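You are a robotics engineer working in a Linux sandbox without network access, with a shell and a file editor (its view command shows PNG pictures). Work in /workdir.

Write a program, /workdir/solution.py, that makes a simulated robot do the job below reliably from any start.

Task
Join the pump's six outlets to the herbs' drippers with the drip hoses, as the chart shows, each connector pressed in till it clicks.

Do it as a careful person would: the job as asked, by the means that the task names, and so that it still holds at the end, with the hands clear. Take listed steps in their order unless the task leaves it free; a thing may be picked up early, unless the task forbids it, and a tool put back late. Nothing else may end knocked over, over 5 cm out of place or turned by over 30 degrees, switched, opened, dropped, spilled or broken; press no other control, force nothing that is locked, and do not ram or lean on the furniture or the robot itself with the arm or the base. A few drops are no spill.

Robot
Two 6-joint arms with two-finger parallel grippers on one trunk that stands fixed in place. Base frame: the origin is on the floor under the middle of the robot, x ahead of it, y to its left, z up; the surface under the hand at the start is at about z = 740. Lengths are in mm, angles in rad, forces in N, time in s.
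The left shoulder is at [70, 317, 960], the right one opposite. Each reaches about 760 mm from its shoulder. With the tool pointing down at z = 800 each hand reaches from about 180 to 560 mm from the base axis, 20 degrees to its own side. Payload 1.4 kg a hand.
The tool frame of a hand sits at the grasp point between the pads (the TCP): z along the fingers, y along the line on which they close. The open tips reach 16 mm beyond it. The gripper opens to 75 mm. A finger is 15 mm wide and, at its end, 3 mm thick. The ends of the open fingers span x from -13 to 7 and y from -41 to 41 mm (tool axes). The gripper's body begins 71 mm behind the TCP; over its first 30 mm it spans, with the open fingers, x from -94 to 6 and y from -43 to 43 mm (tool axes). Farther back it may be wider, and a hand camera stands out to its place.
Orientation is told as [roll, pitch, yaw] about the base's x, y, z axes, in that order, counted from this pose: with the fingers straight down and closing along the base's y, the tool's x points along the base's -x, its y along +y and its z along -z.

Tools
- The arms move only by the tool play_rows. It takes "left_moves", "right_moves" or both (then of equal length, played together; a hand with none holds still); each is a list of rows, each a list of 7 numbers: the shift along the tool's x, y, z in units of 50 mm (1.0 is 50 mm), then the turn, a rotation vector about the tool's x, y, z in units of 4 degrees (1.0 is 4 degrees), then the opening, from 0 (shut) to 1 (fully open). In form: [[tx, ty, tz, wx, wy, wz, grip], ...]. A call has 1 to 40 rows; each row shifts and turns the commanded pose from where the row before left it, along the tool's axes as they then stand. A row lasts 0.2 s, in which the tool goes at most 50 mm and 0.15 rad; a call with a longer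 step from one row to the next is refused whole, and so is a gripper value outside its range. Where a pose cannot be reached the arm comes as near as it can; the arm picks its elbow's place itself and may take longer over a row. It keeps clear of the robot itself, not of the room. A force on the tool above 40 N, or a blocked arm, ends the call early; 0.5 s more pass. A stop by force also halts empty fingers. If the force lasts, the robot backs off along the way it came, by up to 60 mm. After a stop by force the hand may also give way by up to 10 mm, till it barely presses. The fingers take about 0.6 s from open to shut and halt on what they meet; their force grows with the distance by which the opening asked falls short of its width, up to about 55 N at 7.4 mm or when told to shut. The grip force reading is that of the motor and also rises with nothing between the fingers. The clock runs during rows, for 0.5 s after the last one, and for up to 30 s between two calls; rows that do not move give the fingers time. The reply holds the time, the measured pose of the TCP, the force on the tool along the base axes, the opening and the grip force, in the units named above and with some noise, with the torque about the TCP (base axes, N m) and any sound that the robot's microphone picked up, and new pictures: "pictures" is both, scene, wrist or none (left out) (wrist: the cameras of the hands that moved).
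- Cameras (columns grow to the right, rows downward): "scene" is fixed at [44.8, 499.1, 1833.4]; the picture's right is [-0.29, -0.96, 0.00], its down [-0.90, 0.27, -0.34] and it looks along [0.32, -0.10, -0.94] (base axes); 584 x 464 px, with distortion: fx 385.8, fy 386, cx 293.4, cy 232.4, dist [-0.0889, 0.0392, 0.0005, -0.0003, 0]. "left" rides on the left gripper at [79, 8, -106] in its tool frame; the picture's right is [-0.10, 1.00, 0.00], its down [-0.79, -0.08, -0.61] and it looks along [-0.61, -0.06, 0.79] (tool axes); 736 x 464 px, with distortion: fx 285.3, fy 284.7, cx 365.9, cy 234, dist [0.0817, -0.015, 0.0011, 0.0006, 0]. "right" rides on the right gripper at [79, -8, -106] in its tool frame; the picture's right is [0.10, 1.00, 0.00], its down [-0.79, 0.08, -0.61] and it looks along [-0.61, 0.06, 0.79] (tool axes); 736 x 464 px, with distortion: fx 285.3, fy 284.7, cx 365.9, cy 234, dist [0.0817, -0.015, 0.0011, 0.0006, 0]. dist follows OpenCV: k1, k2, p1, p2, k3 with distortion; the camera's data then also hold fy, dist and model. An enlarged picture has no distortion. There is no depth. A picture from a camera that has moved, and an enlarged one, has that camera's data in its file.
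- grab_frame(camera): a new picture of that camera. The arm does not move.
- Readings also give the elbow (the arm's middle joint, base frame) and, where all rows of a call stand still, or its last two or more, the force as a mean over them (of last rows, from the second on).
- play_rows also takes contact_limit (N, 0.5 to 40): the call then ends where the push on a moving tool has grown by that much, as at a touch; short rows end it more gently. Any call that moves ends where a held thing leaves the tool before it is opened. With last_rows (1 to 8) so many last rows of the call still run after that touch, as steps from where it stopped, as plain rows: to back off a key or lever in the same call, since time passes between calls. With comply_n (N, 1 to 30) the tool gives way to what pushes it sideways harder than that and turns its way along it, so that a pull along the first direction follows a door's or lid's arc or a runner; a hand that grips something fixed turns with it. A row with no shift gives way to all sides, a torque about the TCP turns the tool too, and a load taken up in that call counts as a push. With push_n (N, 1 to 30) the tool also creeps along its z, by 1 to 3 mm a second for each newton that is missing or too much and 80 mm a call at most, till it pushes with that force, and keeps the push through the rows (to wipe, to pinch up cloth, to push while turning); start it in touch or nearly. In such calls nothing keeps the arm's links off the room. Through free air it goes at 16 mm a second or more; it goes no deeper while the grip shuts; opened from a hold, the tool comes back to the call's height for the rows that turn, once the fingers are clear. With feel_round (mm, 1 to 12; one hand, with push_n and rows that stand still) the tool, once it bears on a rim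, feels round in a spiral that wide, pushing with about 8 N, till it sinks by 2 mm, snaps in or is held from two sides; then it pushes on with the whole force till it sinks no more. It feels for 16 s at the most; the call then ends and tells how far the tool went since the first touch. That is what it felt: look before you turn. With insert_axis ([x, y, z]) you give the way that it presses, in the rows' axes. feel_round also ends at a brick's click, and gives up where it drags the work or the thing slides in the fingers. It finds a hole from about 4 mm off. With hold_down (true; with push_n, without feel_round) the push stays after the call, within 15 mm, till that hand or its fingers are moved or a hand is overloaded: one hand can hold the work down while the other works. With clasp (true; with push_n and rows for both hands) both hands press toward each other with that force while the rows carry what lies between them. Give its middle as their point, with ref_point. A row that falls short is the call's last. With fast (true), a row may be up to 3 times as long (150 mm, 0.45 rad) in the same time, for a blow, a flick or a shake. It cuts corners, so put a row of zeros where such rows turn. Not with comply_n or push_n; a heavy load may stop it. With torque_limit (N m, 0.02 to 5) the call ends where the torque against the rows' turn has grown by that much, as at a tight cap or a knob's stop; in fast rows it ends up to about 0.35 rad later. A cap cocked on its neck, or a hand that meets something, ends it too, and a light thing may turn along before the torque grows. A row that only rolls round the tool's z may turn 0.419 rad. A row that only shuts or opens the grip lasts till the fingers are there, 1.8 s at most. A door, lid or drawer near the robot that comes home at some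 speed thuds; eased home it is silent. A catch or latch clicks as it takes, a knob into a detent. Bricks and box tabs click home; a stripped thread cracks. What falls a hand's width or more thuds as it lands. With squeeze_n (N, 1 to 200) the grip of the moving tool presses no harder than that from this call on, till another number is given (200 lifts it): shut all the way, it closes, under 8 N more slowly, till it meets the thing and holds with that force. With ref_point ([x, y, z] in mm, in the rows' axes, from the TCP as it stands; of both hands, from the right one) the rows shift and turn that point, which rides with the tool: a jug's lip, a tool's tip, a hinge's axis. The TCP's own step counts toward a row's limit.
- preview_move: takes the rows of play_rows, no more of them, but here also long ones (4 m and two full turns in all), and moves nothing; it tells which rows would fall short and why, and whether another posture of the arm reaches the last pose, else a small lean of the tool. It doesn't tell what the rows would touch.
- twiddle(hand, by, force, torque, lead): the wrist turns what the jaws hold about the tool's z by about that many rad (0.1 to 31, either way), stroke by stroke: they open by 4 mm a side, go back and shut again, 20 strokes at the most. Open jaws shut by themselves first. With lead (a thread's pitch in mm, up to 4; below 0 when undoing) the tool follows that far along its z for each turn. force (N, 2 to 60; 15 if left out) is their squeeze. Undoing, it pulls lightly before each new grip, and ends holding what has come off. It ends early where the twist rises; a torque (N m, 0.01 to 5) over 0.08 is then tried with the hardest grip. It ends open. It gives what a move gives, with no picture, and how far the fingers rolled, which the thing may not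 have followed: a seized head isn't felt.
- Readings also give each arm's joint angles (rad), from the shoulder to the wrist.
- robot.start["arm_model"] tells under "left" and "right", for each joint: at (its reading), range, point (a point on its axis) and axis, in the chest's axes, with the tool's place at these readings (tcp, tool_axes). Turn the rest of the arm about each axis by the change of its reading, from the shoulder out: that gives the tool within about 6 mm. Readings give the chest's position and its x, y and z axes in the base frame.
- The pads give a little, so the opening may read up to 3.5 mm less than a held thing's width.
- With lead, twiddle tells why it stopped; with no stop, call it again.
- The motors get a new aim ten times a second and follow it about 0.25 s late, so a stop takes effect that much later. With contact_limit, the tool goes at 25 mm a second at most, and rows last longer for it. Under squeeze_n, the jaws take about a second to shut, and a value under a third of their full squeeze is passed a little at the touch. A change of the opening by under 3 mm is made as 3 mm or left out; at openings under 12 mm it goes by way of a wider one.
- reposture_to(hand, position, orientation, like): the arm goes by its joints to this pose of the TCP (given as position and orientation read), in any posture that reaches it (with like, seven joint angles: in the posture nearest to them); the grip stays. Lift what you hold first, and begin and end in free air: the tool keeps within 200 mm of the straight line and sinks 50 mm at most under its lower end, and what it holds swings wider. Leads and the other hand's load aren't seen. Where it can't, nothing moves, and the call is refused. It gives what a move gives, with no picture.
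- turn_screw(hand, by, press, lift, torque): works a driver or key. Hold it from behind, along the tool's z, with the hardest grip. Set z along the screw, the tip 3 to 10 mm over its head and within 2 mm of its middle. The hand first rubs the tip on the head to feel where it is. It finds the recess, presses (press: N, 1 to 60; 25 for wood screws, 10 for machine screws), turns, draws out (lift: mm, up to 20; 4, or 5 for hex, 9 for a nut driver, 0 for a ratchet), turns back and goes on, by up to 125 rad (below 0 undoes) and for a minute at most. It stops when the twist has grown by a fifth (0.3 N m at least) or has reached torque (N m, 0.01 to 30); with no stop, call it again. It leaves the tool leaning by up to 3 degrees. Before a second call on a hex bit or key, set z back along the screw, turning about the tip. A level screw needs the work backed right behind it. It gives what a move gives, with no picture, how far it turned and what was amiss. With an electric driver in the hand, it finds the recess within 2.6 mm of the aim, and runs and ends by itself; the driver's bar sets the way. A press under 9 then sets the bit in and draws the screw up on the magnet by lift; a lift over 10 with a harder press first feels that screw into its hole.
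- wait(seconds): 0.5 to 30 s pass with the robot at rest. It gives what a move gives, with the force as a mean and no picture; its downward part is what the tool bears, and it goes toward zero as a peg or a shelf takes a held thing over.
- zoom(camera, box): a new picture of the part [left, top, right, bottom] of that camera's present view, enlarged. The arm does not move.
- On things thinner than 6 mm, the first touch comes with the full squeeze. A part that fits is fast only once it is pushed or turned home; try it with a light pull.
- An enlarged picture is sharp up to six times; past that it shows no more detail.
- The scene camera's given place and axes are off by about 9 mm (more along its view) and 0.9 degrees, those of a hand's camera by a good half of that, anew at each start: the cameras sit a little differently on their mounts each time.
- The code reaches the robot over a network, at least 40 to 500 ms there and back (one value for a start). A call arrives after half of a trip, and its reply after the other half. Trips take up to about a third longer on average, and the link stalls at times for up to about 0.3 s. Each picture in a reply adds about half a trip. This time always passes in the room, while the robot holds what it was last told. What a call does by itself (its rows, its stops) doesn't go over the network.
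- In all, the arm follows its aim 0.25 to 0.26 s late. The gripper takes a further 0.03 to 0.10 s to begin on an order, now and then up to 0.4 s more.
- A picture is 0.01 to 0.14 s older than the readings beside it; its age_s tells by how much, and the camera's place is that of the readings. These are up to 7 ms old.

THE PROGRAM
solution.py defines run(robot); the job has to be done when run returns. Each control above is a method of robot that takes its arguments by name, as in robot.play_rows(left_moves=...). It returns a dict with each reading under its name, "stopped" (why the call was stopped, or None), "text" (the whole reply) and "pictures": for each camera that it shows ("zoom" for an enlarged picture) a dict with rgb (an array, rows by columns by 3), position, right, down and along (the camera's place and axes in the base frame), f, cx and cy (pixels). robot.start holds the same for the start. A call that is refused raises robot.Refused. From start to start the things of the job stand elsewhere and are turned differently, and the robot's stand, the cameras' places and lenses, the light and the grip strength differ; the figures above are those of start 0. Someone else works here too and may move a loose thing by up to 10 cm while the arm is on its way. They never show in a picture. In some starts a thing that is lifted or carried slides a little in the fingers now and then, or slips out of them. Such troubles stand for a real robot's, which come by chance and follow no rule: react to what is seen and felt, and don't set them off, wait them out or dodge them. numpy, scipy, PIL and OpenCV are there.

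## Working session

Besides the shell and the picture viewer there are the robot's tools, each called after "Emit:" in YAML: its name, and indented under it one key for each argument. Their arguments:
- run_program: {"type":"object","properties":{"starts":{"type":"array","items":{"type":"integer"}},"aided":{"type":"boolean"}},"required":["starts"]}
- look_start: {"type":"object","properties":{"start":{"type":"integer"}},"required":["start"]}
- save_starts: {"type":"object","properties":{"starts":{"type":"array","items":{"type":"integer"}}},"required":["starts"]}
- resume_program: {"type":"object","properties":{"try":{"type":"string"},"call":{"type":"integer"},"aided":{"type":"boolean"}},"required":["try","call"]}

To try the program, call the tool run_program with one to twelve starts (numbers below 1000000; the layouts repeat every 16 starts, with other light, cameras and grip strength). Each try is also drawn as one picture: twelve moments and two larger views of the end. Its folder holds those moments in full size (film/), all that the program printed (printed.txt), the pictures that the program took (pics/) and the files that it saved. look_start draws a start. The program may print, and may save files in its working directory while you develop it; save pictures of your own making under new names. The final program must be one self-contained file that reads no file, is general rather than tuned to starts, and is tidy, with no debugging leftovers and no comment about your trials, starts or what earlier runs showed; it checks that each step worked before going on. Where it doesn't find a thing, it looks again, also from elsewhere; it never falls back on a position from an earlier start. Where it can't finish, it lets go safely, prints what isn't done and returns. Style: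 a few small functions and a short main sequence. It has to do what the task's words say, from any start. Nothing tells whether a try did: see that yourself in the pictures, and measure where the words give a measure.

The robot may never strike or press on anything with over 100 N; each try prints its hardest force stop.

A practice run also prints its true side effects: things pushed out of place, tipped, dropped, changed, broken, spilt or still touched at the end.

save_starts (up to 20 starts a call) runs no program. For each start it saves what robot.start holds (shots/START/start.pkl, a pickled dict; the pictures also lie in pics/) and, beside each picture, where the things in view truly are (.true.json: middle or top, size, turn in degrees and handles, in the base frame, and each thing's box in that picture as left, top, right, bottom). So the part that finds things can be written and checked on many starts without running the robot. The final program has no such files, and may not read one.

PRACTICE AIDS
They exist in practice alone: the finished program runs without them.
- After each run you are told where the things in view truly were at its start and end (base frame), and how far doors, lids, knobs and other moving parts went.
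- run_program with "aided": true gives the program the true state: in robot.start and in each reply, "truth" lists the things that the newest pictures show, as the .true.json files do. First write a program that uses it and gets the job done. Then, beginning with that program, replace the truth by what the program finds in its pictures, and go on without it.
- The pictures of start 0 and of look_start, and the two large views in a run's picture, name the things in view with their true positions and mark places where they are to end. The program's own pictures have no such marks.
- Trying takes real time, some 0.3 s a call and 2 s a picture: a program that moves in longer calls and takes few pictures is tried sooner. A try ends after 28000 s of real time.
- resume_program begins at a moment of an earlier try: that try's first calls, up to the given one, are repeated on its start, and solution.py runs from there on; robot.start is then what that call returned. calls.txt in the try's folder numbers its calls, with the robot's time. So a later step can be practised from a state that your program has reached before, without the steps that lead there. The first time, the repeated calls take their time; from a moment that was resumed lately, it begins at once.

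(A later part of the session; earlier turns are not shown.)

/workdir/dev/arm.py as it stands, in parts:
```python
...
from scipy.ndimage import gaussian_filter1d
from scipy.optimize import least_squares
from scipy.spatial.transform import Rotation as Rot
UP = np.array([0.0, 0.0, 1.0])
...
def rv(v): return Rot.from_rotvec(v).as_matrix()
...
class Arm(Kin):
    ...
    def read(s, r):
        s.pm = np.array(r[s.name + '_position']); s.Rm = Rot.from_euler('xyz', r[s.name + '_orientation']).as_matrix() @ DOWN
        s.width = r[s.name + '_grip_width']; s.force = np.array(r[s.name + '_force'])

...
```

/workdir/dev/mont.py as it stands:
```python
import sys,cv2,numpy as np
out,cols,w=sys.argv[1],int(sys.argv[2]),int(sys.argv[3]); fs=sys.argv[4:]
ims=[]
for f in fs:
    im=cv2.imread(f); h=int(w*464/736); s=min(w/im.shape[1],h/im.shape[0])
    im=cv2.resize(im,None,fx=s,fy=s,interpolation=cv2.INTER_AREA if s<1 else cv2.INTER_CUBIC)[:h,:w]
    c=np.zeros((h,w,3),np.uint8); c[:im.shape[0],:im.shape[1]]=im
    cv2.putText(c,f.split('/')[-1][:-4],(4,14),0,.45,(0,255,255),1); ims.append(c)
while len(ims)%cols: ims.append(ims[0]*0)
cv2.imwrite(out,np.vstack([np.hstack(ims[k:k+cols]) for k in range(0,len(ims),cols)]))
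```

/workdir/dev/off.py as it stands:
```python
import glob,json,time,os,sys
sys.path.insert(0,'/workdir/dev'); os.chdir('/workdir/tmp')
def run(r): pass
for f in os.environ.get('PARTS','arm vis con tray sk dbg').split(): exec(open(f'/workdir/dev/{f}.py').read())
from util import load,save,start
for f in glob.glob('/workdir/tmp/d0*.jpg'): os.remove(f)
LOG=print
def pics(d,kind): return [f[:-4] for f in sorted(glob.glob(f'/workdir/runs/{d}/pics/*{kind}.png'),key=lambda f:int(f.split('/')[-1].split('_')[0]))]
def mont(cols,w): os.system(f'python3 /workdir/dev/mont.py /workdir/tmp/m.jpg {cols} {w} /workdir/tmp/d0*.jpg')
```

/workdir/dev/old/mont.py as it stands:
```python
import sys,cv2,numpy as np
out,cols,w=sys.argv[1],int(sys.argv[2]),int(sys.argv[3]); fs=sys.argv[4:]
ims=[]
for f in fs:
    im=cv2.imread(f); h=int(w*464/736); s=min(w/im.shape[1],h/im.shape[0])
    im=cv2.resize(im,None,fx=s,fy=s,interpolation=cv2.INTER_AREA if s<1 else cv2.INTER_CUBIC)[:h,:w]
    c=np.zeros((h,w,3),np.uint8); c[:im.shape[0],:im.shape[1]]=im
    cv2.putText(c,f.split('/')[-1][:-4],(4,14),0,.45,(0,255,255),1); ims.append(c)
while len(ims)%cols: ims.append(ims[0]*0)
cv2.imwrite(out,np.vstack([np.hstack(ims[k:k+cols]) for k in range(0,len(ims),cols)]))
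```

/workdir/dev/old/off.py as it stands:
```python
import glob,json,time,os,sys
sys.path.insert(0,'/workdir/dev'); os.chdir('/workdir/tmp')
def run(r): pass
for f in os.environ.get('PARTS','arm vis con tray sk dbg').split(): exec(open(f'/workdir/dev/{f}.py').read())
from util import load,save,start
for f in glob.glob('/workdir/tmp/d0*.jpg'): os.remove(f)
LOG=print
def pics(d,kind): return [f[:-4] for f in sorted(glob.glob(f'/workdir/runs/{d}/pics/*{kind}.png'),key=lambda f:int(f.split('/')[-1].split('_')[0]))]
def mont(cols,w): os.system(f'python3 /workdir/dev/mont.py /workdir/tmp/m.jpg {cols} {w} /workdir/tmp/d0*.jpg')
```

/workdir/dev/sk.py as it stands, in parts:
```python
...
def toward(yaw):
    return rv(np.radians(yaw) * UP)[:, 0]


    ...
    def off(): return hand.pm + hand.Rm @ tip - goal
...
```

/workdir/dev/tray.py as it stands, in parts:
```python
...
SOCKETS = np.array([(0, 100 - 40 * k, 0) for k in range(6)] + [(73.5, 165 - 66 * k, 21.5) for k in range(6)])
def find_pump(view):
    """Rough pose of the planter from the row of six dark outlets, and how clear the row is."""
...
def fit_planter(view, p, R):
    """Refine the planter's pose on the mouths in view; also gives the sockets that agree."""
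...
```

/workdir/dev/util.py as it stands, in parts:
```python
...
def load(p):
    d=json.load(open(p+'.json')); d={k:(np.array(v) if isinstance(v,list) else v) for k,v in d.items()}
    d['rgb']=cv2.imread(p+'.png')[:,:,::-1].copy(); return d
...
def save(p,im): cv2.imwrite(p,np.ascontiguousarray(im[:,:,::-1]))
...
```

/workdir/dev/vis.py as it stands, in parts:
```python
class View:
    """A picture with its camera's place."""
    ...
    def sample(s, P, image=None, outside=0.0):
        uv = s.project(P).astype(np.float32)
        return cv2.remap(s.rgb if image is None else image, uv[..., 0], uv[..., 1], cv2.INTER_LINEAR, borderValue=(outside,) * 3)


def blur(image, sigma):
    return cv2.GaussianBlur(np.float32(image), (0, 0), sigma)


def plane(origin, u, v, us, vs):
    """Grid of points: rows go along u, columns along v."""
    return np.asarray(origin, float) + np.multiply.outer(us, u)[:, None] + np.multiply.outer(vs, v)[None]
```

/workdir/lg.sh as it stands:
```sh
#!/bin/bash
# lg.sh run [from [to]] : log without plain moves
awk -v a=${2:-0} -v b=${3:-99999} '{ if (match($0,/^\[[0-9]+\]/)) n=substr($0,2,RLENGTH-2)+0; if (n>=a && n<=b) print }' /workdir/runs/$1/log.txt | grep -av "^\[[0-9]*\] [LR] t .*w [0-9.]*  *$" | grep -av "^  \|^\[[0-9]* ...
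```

View /workdir/tmp/m.jpg

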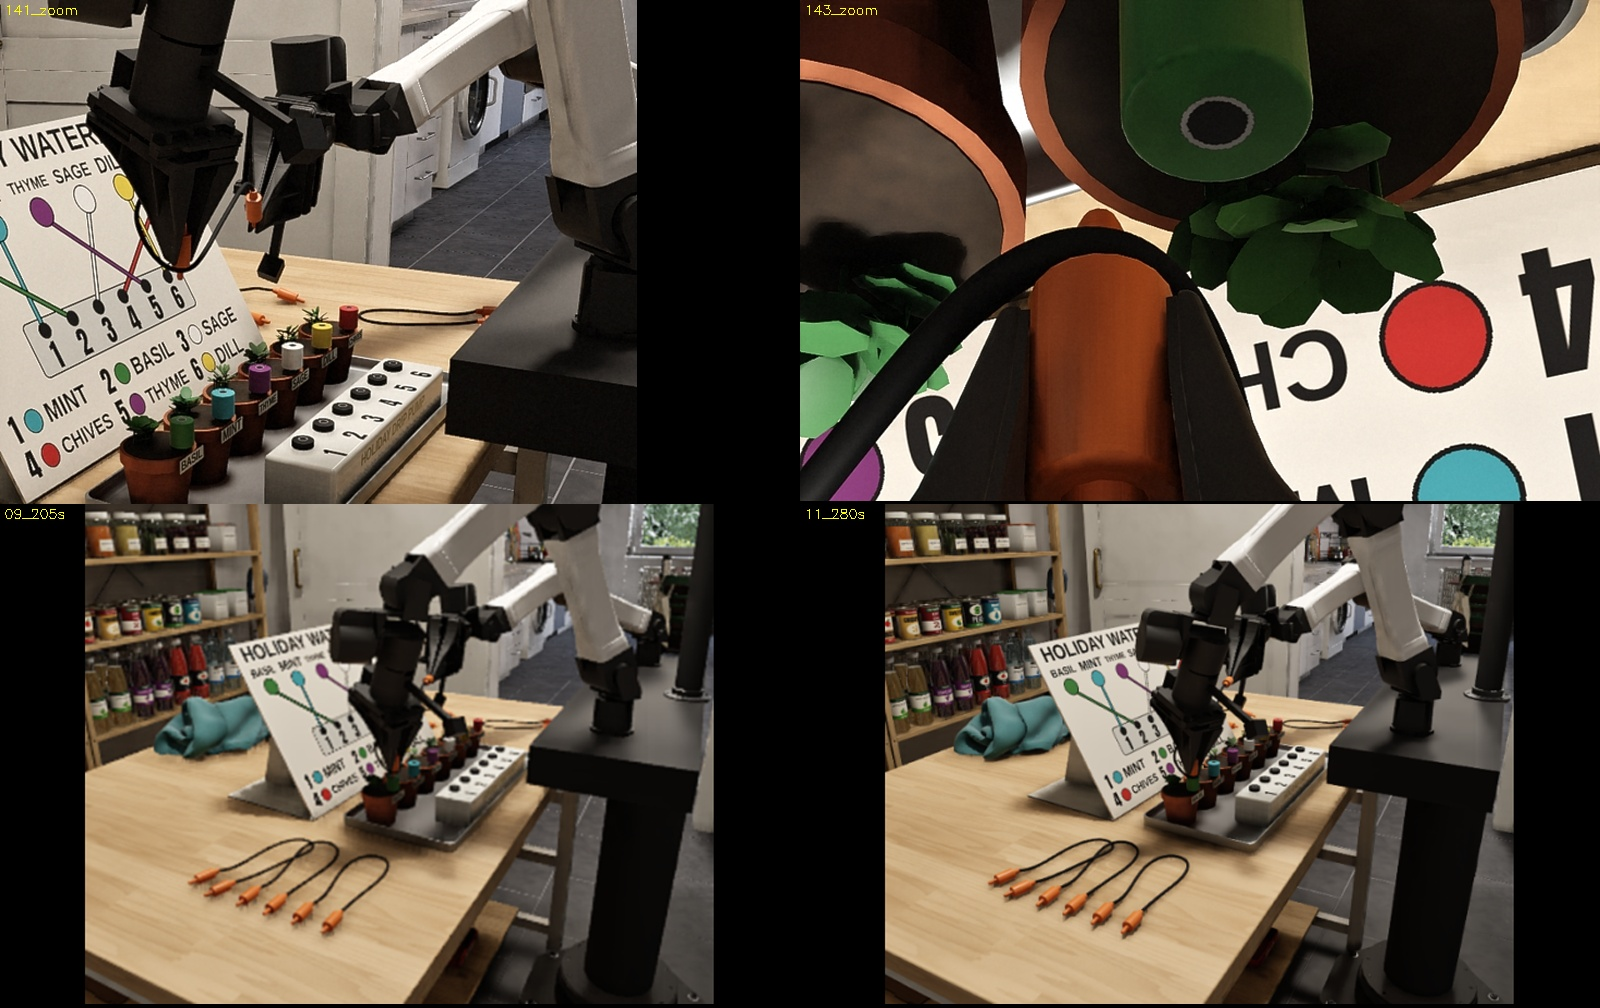

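```bash
cd /workdir; ./lg.sh 024_start3 | tail -42; tail -n 32 runs/024_start10/log.txt | grep -a "^\[" | cut -c1-200
```

```text
[46] fit [ 332.85 -147.28 755.82] [-0.96 -0.28 -0.09] moved [-1.02 -0.2 -0. ] 0.97
[50] meeting (70, 50, 150) 0.12843063728737292
[53] fit [ 388.45 -101.4 906.22] [-0.36 -0.7 -0.62] moved [ -0.24 0.82 -22.05] 0.8
[55] fit [ 391.53 -103.83 907.78] [-0.37 -0.71 -0.6 ] moved [ 3.08 -2.43 1.57] 0.72
[60] fit [ 392.18 -105.66 908.6 ] [-0.36 -0.7 -0.61] moved [ 0.65 -1.83 0.82] 0.75
[63] fit [ 391.34 -106.32 909.22] [-0.37 -0.71 -0.6 ] moved [-0.84 -0.65 0.62] 0.74
[63] held (([ 3.77, 0.95, 21.84]), ([0.32, 0. , 0.95]))
[73] seen (([ 493.96, -151.57, 761.83]), ([-1. , -0.06, -0.06])) 0.0 0.00042670683
[73] seen (([417.66, -79.37, 755.69]), ([-0.01, -0.99, -0.14])) 1.4742810854597004 0.0
[73] seen (([471.84, 7.05, 760.39]), ([-0.84, -0.53, -0.07])) 0.0 0.0
[73] seen (([450.51, 39.84, 759.22]), ([-0.83, -0.56, -0.06])) 0.26387771520514886 0.65800625
[75] fit [415.65 -71.8 750.87] [-0. -0.98 -0.19] moved [-2.01 7.57 -4.82] 0.93
[77] fit [410.39 -70.96 750.79] [-0. -0.98 -0.19] moved [-5.27 0.84 -0.08] 0.95
[82] fit [408.72 -69.93 750.99] [-0. -0.98 -0.19] moved [-1.66 1.03 0.2 ] 0.97
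[90] meeting (100, 40, 210) 0.10517718303158949
[95] held (([ 3.07, -1.64, 22.46]), ([ 0.31, -0.01, 0.95])) 0.4753365915709125
[95] socket [416.6 445.37 815.64] [-0.13 0.99 0.01] 0.5425447684114292
[100] poke from [-0.36 -0.28 1. ]
[105] missed by [ 4. 1.65 -0.06] 0.361443832348964 goal shift [-3.86 -1.83 -0.94]
[108] held (([ 3.42, -1.46, 22.25]), ([ 0.31, -0.01, 0.95])) 0.48787512007560097
[117] poke from [0.63 0.1 1.36]
[122] missed by [ 2.13 0.13 -0.04] 0.38097357792682746 goal shift [-1.86 -1.18 -1.7 ]
[125] held (([ 3.19, -1.54, 22.02]), ([ 0.31, -0.02, 0.95])) 0.49987595490395287
[133] poke from [-0.02 0.28 0.73]
[136] missed by [ 1.86 -0.22 -0.03] 0.35301246402376524 goal shift [-1.42 0.76 -1.13]
[139] held (([ 3.26, -1.54, 22.37]), ([ 0.32, -0.01, 0.95])) 0.5205608120346793
[145] poke from [-0.03 -0.04 0.81]
[150] missed by [ 1.46 -0.57 -0.03] 0.3204256159267401 goal shift [-0.52 -0.04 -1.56]
[153] held (([ 3.18, -1.52, 22.37]), ([ 0.31, -0.02, 0.95])) 0.4746043408497542
[157] poke from [-0.19 -0.21 2. ]
[161] missed by [-0.1 -4.09 -0.02] 0.37291694960870536 goal shift [-0.54 3.83 -1.28]
[164] held (([ 3.37, -1.59, 22.57]), ([ 0.31, -0.01, 0.95])) 0.4912783387258383
[170] poke from [-0.13 -0.08 1.79]
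[176] missed by [-0.89 -4.13 -0. ] 0.38066269939392017 goal shift [ 0.36 3.85 -1.51]
[179] held (([ 3.28, -1.61, 22.43]), ([ 0.31, -0.01, 0.95])) 0.49370971383511264
[188] poke from [ 1.15 -0.33 2.18]
[193] missed by [ 3.95 2.57 -0.06] 0.3506201601996357 goal shift [-3.39 -2.57 -1.36]
[196] held (([ 3.3 , -1.27, 22.39]), ([ 0.31, -0.02, 0.95])) 0.472001874225516
[201] poke from [-0.15 -0.18 2.05]
[208] missed by [-2.56 -2.87 0.03] 0.40363206806750107 goal shift [ 3.02 2.51 -1.78]
[209] Traceback (most recent call last):
<run_path>.Trouble: the pin did not find its socket
[119] L t 162.0 6 cmd [338.5 -84.6 860. ] err [-2.3 -1.   1.4] [-0.2  0.1  0.1] F [-0.4  0.3  1.1] w 12.6  
[120] L t 163.8 6 cmd [378.9 -15.6 840. ] err [-1.1 -0.9  0.7] [ 0.1 -0.2  0.2] F [-2.6  1.7  0. ] w 12.6  
[121] seen (array([329.94, -65.31, 751.41]), array([-0.29, -0.95, -0.11])) 0.8125 0.0
[122] R t 165.6 5 cmd [324.7 -82.4 832.4] err [ 0.3  0.6 -1.5] [ 0.1  0.1 -0. ] F [-3.3 -1.5  0.1] w 25.8  
[123] fit [330.92 -60.21 745.63] [-0.28 -0.95 -0.15] moved [ 0.98  5.1  -5.78] 0.95
[124] R t 166.7 2 cmd [325.9 -77.4 774.6] err [ 0.4  2.1 -1.2] [ 0.1  0.1 -0. ] F [-0.1 -0.8  1.3] w 25.8  
[125] fit [329.7  -63.65 747.02] [-0.28 -0.95 -0.13] moved [-1.23 -3.44  1.39] 0.89
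[126] R t 168.0 3 cmd [324.6 -80.8 758. ] err [0.7 1.7 1.4] [ 0.2  0.1 -0. ] F [-2.3 -1.7  8.4] w 15.8  
[127] R t 169.8 6 cmd [324.6 -80.8 758. ] err [0.3 2.  1.3] [ 0.2  0.1 -0. ] F [-3.  -3.4  8.6] w 15.8  
[128] R t 171.5 6 cmd [324.6 -80.8 758. ] err [0.4 2.1 1.6] [ 0.4  0.1 -0. ] F [-1.8 -0.8  4.7] w 15.8  
[129] R t 173.3 6 cmd [324.6 -80.8 758. ] err [0.7 1.6 1.5] [0.4 0.1 0. ] F [-1.2 -1.5  7.6] w 15.8  
[130] fit [329.91 -63.79 746.29] [-0.29 -0.94 -0.15] moved [ 0.21 -0.14 -0.74] 0.91
[131] R t 174.6 2 cmd [324.6 -80.8 758. ] err [1.3 1.5 1.3] [ 0.5  0.1 -0.2] F [-0.9 -1.   8.3] w 12.8  
[132] R t 175.6 2 cmd [326.1 -76.1 757.3] err [-0.8 -1.3  1.7] [-0.1  0.7 -0.1] F [-4.3 -5.3 12.9] w 12.8  
[133] R t 177.3 6 cmd [326.1 -76.1 757.3] err [-0.8 -1.2  1.6] [-0.2  0.7 -0.1] F [-4.2 -6.4 14.5] w 12.8  
[134] R t 179.1 6 cmd [326.1 -76.1 757.3] err [-0.8 -1.2  1.6] [-0.2  0.7 -0.1] F [-3.3 -6.2 13.2] w 12.8  
[135] R t 180.8 6 cmd [326.1 -76.1 757.3] err [-0.7 -1.2  1.9] [-0.2  0.7 -0.1] F [-2.9 -4.5 11.3] w 12.8  
[136] R t 182.0 2 cmd [326.1 -76.1 757.3] err [-0.7 -1.2  1.6] [-0.2  0.6 -0.3] F [-2.4 -3.8 14.3] w 12.5  
[137] R t 183.2 2 cmd [326.1 -76.1 757.3] err [-2.9 -0.6  1.9] [-0.2  1.  -0.1] F [-3.4 -3.6 12.9] w 26.2  
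[137] Traceback (most recent call last):
```

```bash
cd /workdir && python3 dev/mont.py tmp/m.jpg 3 620 runs/024_start3/d0063.jpg runs/024_start3/d0095.jpg runs/024_start3/d0105.jpg runs/024_start3/d0082.jpg runs/024_start10/d0130.jpg runs/024_start6/d0102.jpg; grep -a "^\[6[0-9]\]" runs/024_start3/log.txt | cut -c1-170; python3 -c "
import pickle
for s in (3,6,10):
    d=pickle.load(open(f'runs/024_start{s}/state.pkl','rb')); print(d['left'],d['right'])"
```

```text
[60] fit [ 392.18 -105.66  908.6 ] [-0.36 -0.7  -0.61] moved [ 0.65 -1.83  0.82] 0.75
[61] L t 89.6 1 cmd [399.2 -92.8 924.3] err [ 1.1 -0.1  1.9] [-0.3  0.1  0. ] F [-5.4  2.8 -0.6] w 35.9  
[62] L t 91.5 6 cmd [399.2 -92.8 924.3] err [ 0.4 -0.3  0.7] [-0.2  0.3  0. ] F [ 2.4 -1.   0. ] w 35.9  
[63] fit [ 391.34 -106.32  909.22] [-0.37 -0.71 -0.6 ] moved [-0.84 -0.65  0.62] 0.74
[63] held (array([ 3.77,  0.95, 21.84]), array([0.32, 0.  , 0.95]))
[64] L t 93.0 2 cmd [399.2 -92.8 924.3] err [-0.1 -0.2  1.1] [ 0.   0.1 -0.1] F [ 2.2 -0.2  0.1] w 13.0  
[65] R t 94.3 2 cmd [ 382.7 -117.5  932. ] err [ 0.5 -1.3 -2. ] [-0.  -0.2  0.1] F [-0.2 -1.3  0.8] w 22.6  
[66] R t 95.6 3 cmd [ 369.  -147.3  924.7] err [ 1.5  0.7 -0.5] [-0.1 -0.2  0.2] F [1.9 0.2 0.2] w 22.6  
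[67] R t 96.8 2 cmd [ 354.3 -187.6  950.5] err [ 0.6  0.1 -2. ] [-0.1 -0.1  0.1] F [ 1.1  0.9 -1.8] w 22.6  
[69] R t 99.4 8 cmd [ 349.6 -213.   870. ] err [ 2.  -1.1  1.5] [ 0.2 -0.4  0.4] F [-1.5 -0.7 -0.5] w 74.9  
(array([1.19949312, 0.65640044, 8.35983215]), np.float32(0.8181818)) (array([-4.81009304,  0.20588692, 10.03824941]), np.float32(0.8545455))
(array([-5.67807651,  1.44984133,  9.18561043]), np.float32(0.96363634)) (array([ 0.37850098, -1.05125103,  3.77093253]), np.float32(1.0181818))
(array([ 4.97361006,  1.94093494, -2.26420227]), np.float32(0.8727273)) (array([ 1.791826  ,  0.26087428, -6.20367209]), np.float32(1.0181818))
```

View /workdir/tmp/m.jpg

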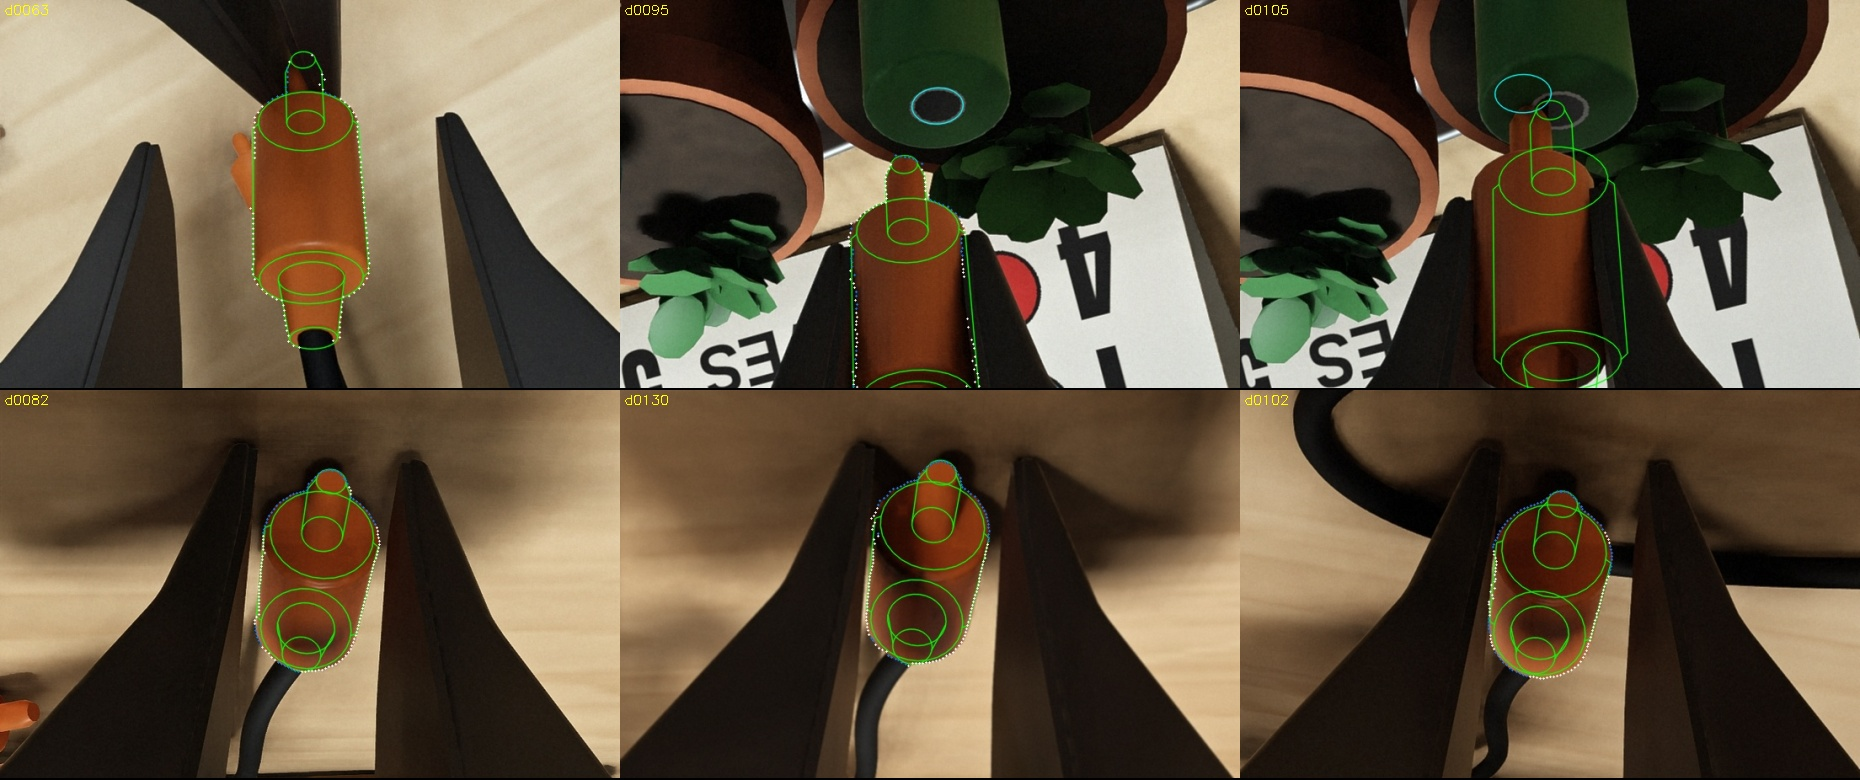

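```bash
cd /workdir && cat dev/t8.py dev/util.py | head -50; ls runs/009_start0/pics | head -30; ls runs/024_start3/pics | grep left | head
```

```text
exec(open('/workdir/dev/off.py').read())
out=[]
for i in (0,1,8,11,12,3):
    v=View(load(pics(f'009_start{i}','left')[1] if i!=3 else pics('008_start3','left')[1]))
    sc,p,R=find_pump(v); p,R,ok=fit_planter(v,p,R,8)
    sl=R@[np.sin(.61),0,np.cos(.61)]
    im=np.uint8(v.sample(plane(p+R@[168,0,-56],sl,R[:,1],np.arange(200,-60,-1),np.arange(280,-280,-1)))).copy()
    im[200,::5]=(255,0,0); im[100,::5]=(255,0,0); im[::5,280]=(255,0,0); out.append(im)
save('/workdir/tmp/m.jpg',np.vstack([np.hstack(out[:3]),np.hstack(out[3:])]))
import json,cv2,numpy as np,pickle,sys
sys.path.insert(0,'/workdir/dev')
from kin import *
def load(p):
    d=json.load(open(p+'.json')); d={k:(np.array(v) if isinstance(v,list) else v) for k,v in d.items()}
    d['rgb']=cv2.imread(p+'.png')[:,:,::-1].copy(); return d
def KD(c): return np.array([[c['f'],0,c['cx']],[0,c.get('fy',c['f']),c['cy']],[0,0,1.]]),np.array(c.get('dist',np.zeros(5)),float)
def CR(c): return np.array([c['right'],c['down'],c['along']]).T
def proj(c,P):
    P=np.asarray(P,float); X=(P.reshape(-1,3)-c['position'])@CR(c); K,D=KD(c)
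    return cv2.projectPoints(X,np.zeros(3),np.zeros(3),K,D)[0].reshape(P.shape[:-1]+(2,))
def ray(c,uv):
    K,D=KD(c); x=cv2.undistortPoints(np.array(uv,float).reshape(-1,1,2),K,D).reshape(-1,2)
    d=np.c_[x,np.ones(len(x))]@CR(c).T; return d/np.linalg.norm(d,axis=1)[:,None]
def ortho(c,o,u,v,ur,vr,s):
    a,b=np.meshgrid(np.arange(ur[0],ur[1],1/s),np.arange(vr[0],vr[1],1/s))
    m=proj(c,np.array(o)+a[...,None]*np.array(u)+b[...,None]*np.array(v)).astype(np.float32)
    return cv2.remap(c['rgb'],m[...,0],m[...,1],cv2.INTER_CUBIC)
def grid(im,ur,vr,s,st=20):
    im=im.copy()
    for a in range(-1000,1000,st):
        if ur[0]<=a<ur[1]: x=int((a-ur[0])*s); im[::4,x]=(255,0,0); cv2.putText(im,str(a),(x+1,10),0,.35,(255,255,0))
        if vr[0]<=a<vr[1]: y=int((a-vr[0])*s); im[y,::4]=(255,0,0); cv2.putText(im,str(a),(0,y-1),0,.35,(255,255,0))
    return im
def save(p,im): cv2.imwrite(p,np.ascontiguousarray(im[:,:,::-1]))
def start(i): return pickle.load(open(f'/workdir/shots/{i}/start.pkl','rb'))
def drawc(im,v,face,axis,SHAPE,col=(0,255,0),s=1):
    u=np.cross(axis,face-v.pos);u/=np.linalg.norm(u);w=np.cross(axis,u);A=np.linspace(0,2*np.pi,30)
    for part in SHAPE:
        for k,(a,r) in enumerate(part):
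            if k in (0,len(part)-1): cv2.polylines(im,[np.int32(((v.project(face+a*axis+r*(np.outer(np.cos(A),u)+np.outer(np.sin(A),w)))+.5)*s-.5)*16)],True,col,1,cv2.LINE_AA,4)
        for sg in (1,-1): cv2.polylines(im,[np.int32(((v.project([face+a*axis+sg*r*u for a,r in part])+.5)*s-.5)*16)],False,col,1,cv2.LINE_AA,4)
000_left.json
000_left.png
000_right.json
000_right.png
000_scene.json
000_scene.png
001_right.json
001_right.png
002_zoom.json
002_zoom.png
004_zoom.json
004_zoom.png
005_right.json
005_right.png
007_left.json
007_left.png
008_left.json
008_left.png
009_left.json
009_left.png
011_zoom.json
011_zoom.png
013_zoom.json
013_zoom.png
014_left.json
014_left.png
000_left.json
000_left.png
011_left.json
011_left.png
014_left.json
014_left.png
016_left.json
016_left.png
019_left.json
019_left.png
```

```bash
cd /workdir && sed -i 's/from scipy.optimize import least_squares/from scipy.optimize import least_squares, linear_sum_assignment/' dev/arm.py && cat >> dev/tray.py <<'EOF'


def legend_dots(view, p, R):
    """Colours of the dots beside the numbers 1 to 6 in the chart's legend, and how clearly they show."""
    slope = R @ [np.sin(0.61), 0, np.cos(0.61)]
    chart = view.sample(plane(p + R @ [168, 0, -56], slope, R[:, 1], np.arange(110, -30, -1), np.arange(220, -200, -1)))
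    ring = np.float32(np.abs(np.hypot(*np.mgrid[-15:16, -15:16]) - 14) < 1)
    paper = cv2.filter2D(chart.min(2), -1, ring / ring.sum())
    chart = blur(chart, 3)
    dot = np.sqrt(blur(np.ptp(chart, axis=2), 3) * paper) / 255
    best = 0, None
    for turn, size in product(np.radians(np.arange(-9, 10, 1.5)), np.arange(0.88, 1.13, 0.03)):
        steps = np.int32(np.round(size * np.array([(i, j, 0) for i in (-15.5, 15.5) for j in (-128, 0, 128)]) @ rv(turn * UP)))[:, :2]
        score = np.sort([np.roll(dot, -step, (0, 1)) for step in steps], 0)[1:4].mean(0)[40:-40, 160:-160]
        if score.max() > best[0]:
            best = score.max(), chart[tuple((steps + np.unravel_index(score.argmax(), score.shape) + [40, 160]).T)]
            view.dbg = chart, steps + np.unravel_index(score.argmax(), score.shape) + [40, 160]
    return best


def read_chart(view, p, R):
    """Pairs (outlet, dripper) from the left pot to the right one; None where the chart is not clear."""
    def hue(rgb): return (rgb - rgb.mean(1, keepdims=True)) / (rgb.max(1, keepdims=True) + 10)
    score, dots = legend_dots(view, p, R)
    rim = 6.3 * np.array([toward(a) for a in range(0, 360, 15)])
    drippers = np.median(view.sample(p + (SOCKETS[6:, None] + rim) @ R.T), 1)
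    unlike = np.linalg.norm(hue(drippers)[:, None] - hue(dots), axis=2)
    pots, outlets = linear_sum_assignment(unlike)
    LOG('chart', score, unlike[pots, outlets], np.sort(unlike, 1)[:, 1], outlets)
    return list(zip(outlets, pots + 6)) if score > 0.25 and unlike[pots, outlets].max() < 0.4 else None
EOF
cat > dev/t8.py <<'EOF'
exec(open('/workdir/dev/off.py').read())
out=[]
fs=[pics(f'009_start{i}','left')[1] for i in (0,1,6,7,8,9,11,12)]+[pics(f'024_start{i}','left')[k] for i in (3,6,10) for k in (1,2)]
for f in fs:
    v=View(load(f))
    sc,p,R=find_pump(v); p,R,ok=fit_planter(v,p,R); t=time.time()
    print(f[14:],len(ok),read_chart(v,p,R) is not None,round(time.time()-t,2))
    im=np.uint8(v.dbg[0]).copy()
    for i,j in v.dbg[1]: cv2.circle(im,(int(j),int(i)),11,(255,0,255))
    out.append(im)
out+=[0*im]*(-len(out)%3)
save('/workdir/tmp/m.jpg',np.vstack([np.hstack(out[k:k+3]) for k in range(0,len(out),3)]))
EOF
python3 dev/t8.py
```

```text
chart 0.40780213 [0.02 0.06 0.03 0.01 0.08 0.06] [0.33 0.37 0.33 0.34 0.33 0.39] [1 0 4 2 5 3]
009_start0/pics/007_left 12 True 0.37
chart 0.390002 [0.36 0.54 0.06 0.21 0.06 0.07] [0.35 0.54 0.36 0.21 0.11 0.3 ] [3 4 1 5 2 0]
009_start1/pics/007_left 12 False 0.36
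chart 0.20738077 [0.06 0.28 0.18 0.22 0.05 0.35] [0.06 0.07 0.04 0.07 0.06 0.14] [4 3 5 0 1 2]
009_start6/pics/007_left 1 False 0.37
chart 0.33742094 [0.01 0.1  0.34 0.06 0.01 0.12] [0.07 0.08 0.08 0.06 0.05 0.06] [3 5 0 1 2 4]
009_start7/pics/007_left 3 True 0.37
chart 0.40878358 [0.02 0.05 0.03 0.   0.03 0.06] [0.34 0.4  0.35 0.36 0.36 0.37] [1 0 4 2 5 3]
009_start8/pics/007_left 12 True 0.37
chart 0.21587048 [0.21 0.   0.21 0.11 0.01 0.15] [0.01 0.01 0.01 0.07 0.01 0.01] [3 4 0 5 1 2]
009_start9/pics/007_left 1 False 0.37
chart 0.42229477 [0.01 0.05 0.02 0.01 0.05 0.06] [0.34 0.39 0.35 0.35 0.34 0.38] [1 0 4 2 5 3]
009_start11/pics/007_left 12 True 0.37
chart 0.38377103 [0.03 0.07 0.05 0.02 0.11 0.07] [0.32 0.38 0.31 0.34 0.3  0.37] [1 0 4 2 5 3]
009_start12/pics/007_left 12 True 0.37
chart 0.42466918 [0.02 0.03 0.06 0.1  0.06 0.01] [0.34 0.39 0.35 0.34 0.28 0.38] [1 0 4 2 5 3]
024_start3/pics/011_left 12 True 0.37
chart 0.32592535 [0.03 0.06 0.04 0.08 0.03 0.07] [0.34 0.39 0.37 0.31 0.3  0.4 ] [1 0 4 2 5 3]
024_start3/pics/014_left 12 True 0.36
chart 0.45113873 [0.01 0.03 0.04 0.01 0.04 0.05] [0.35 0.4  0.35 0.35 0.39 0.4 ] [1 0 4 2 5 3]
024_start6/pics/012_left 12 True 0.36
chart 0.3986392 [0.   0.01 0.05 0.07 0.05 0.  ] [0.35 0.4  0.35 0.36 0.39 0.41] [1 0 4 2 5 3]
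024_start6/pics/014_left 12 True 0.36
chart 0.25158584 [0.03 0.41 0.04 0.02 0.07 0.02] [0.33 0.4  0.34 0.04 0.34 0.38] [1 0 4 2 5 3]
024_start10/pics/011_left 12 False 0.35
chart 0.2935841 [0.01 0.04 0.03 0.03 0.04 0.04] [0.35 0.42 0.37 0.37 0.39 0.4 ] [1 0 4 2 5 3]
024_start10/pics/013_left 12 True 0.36
```

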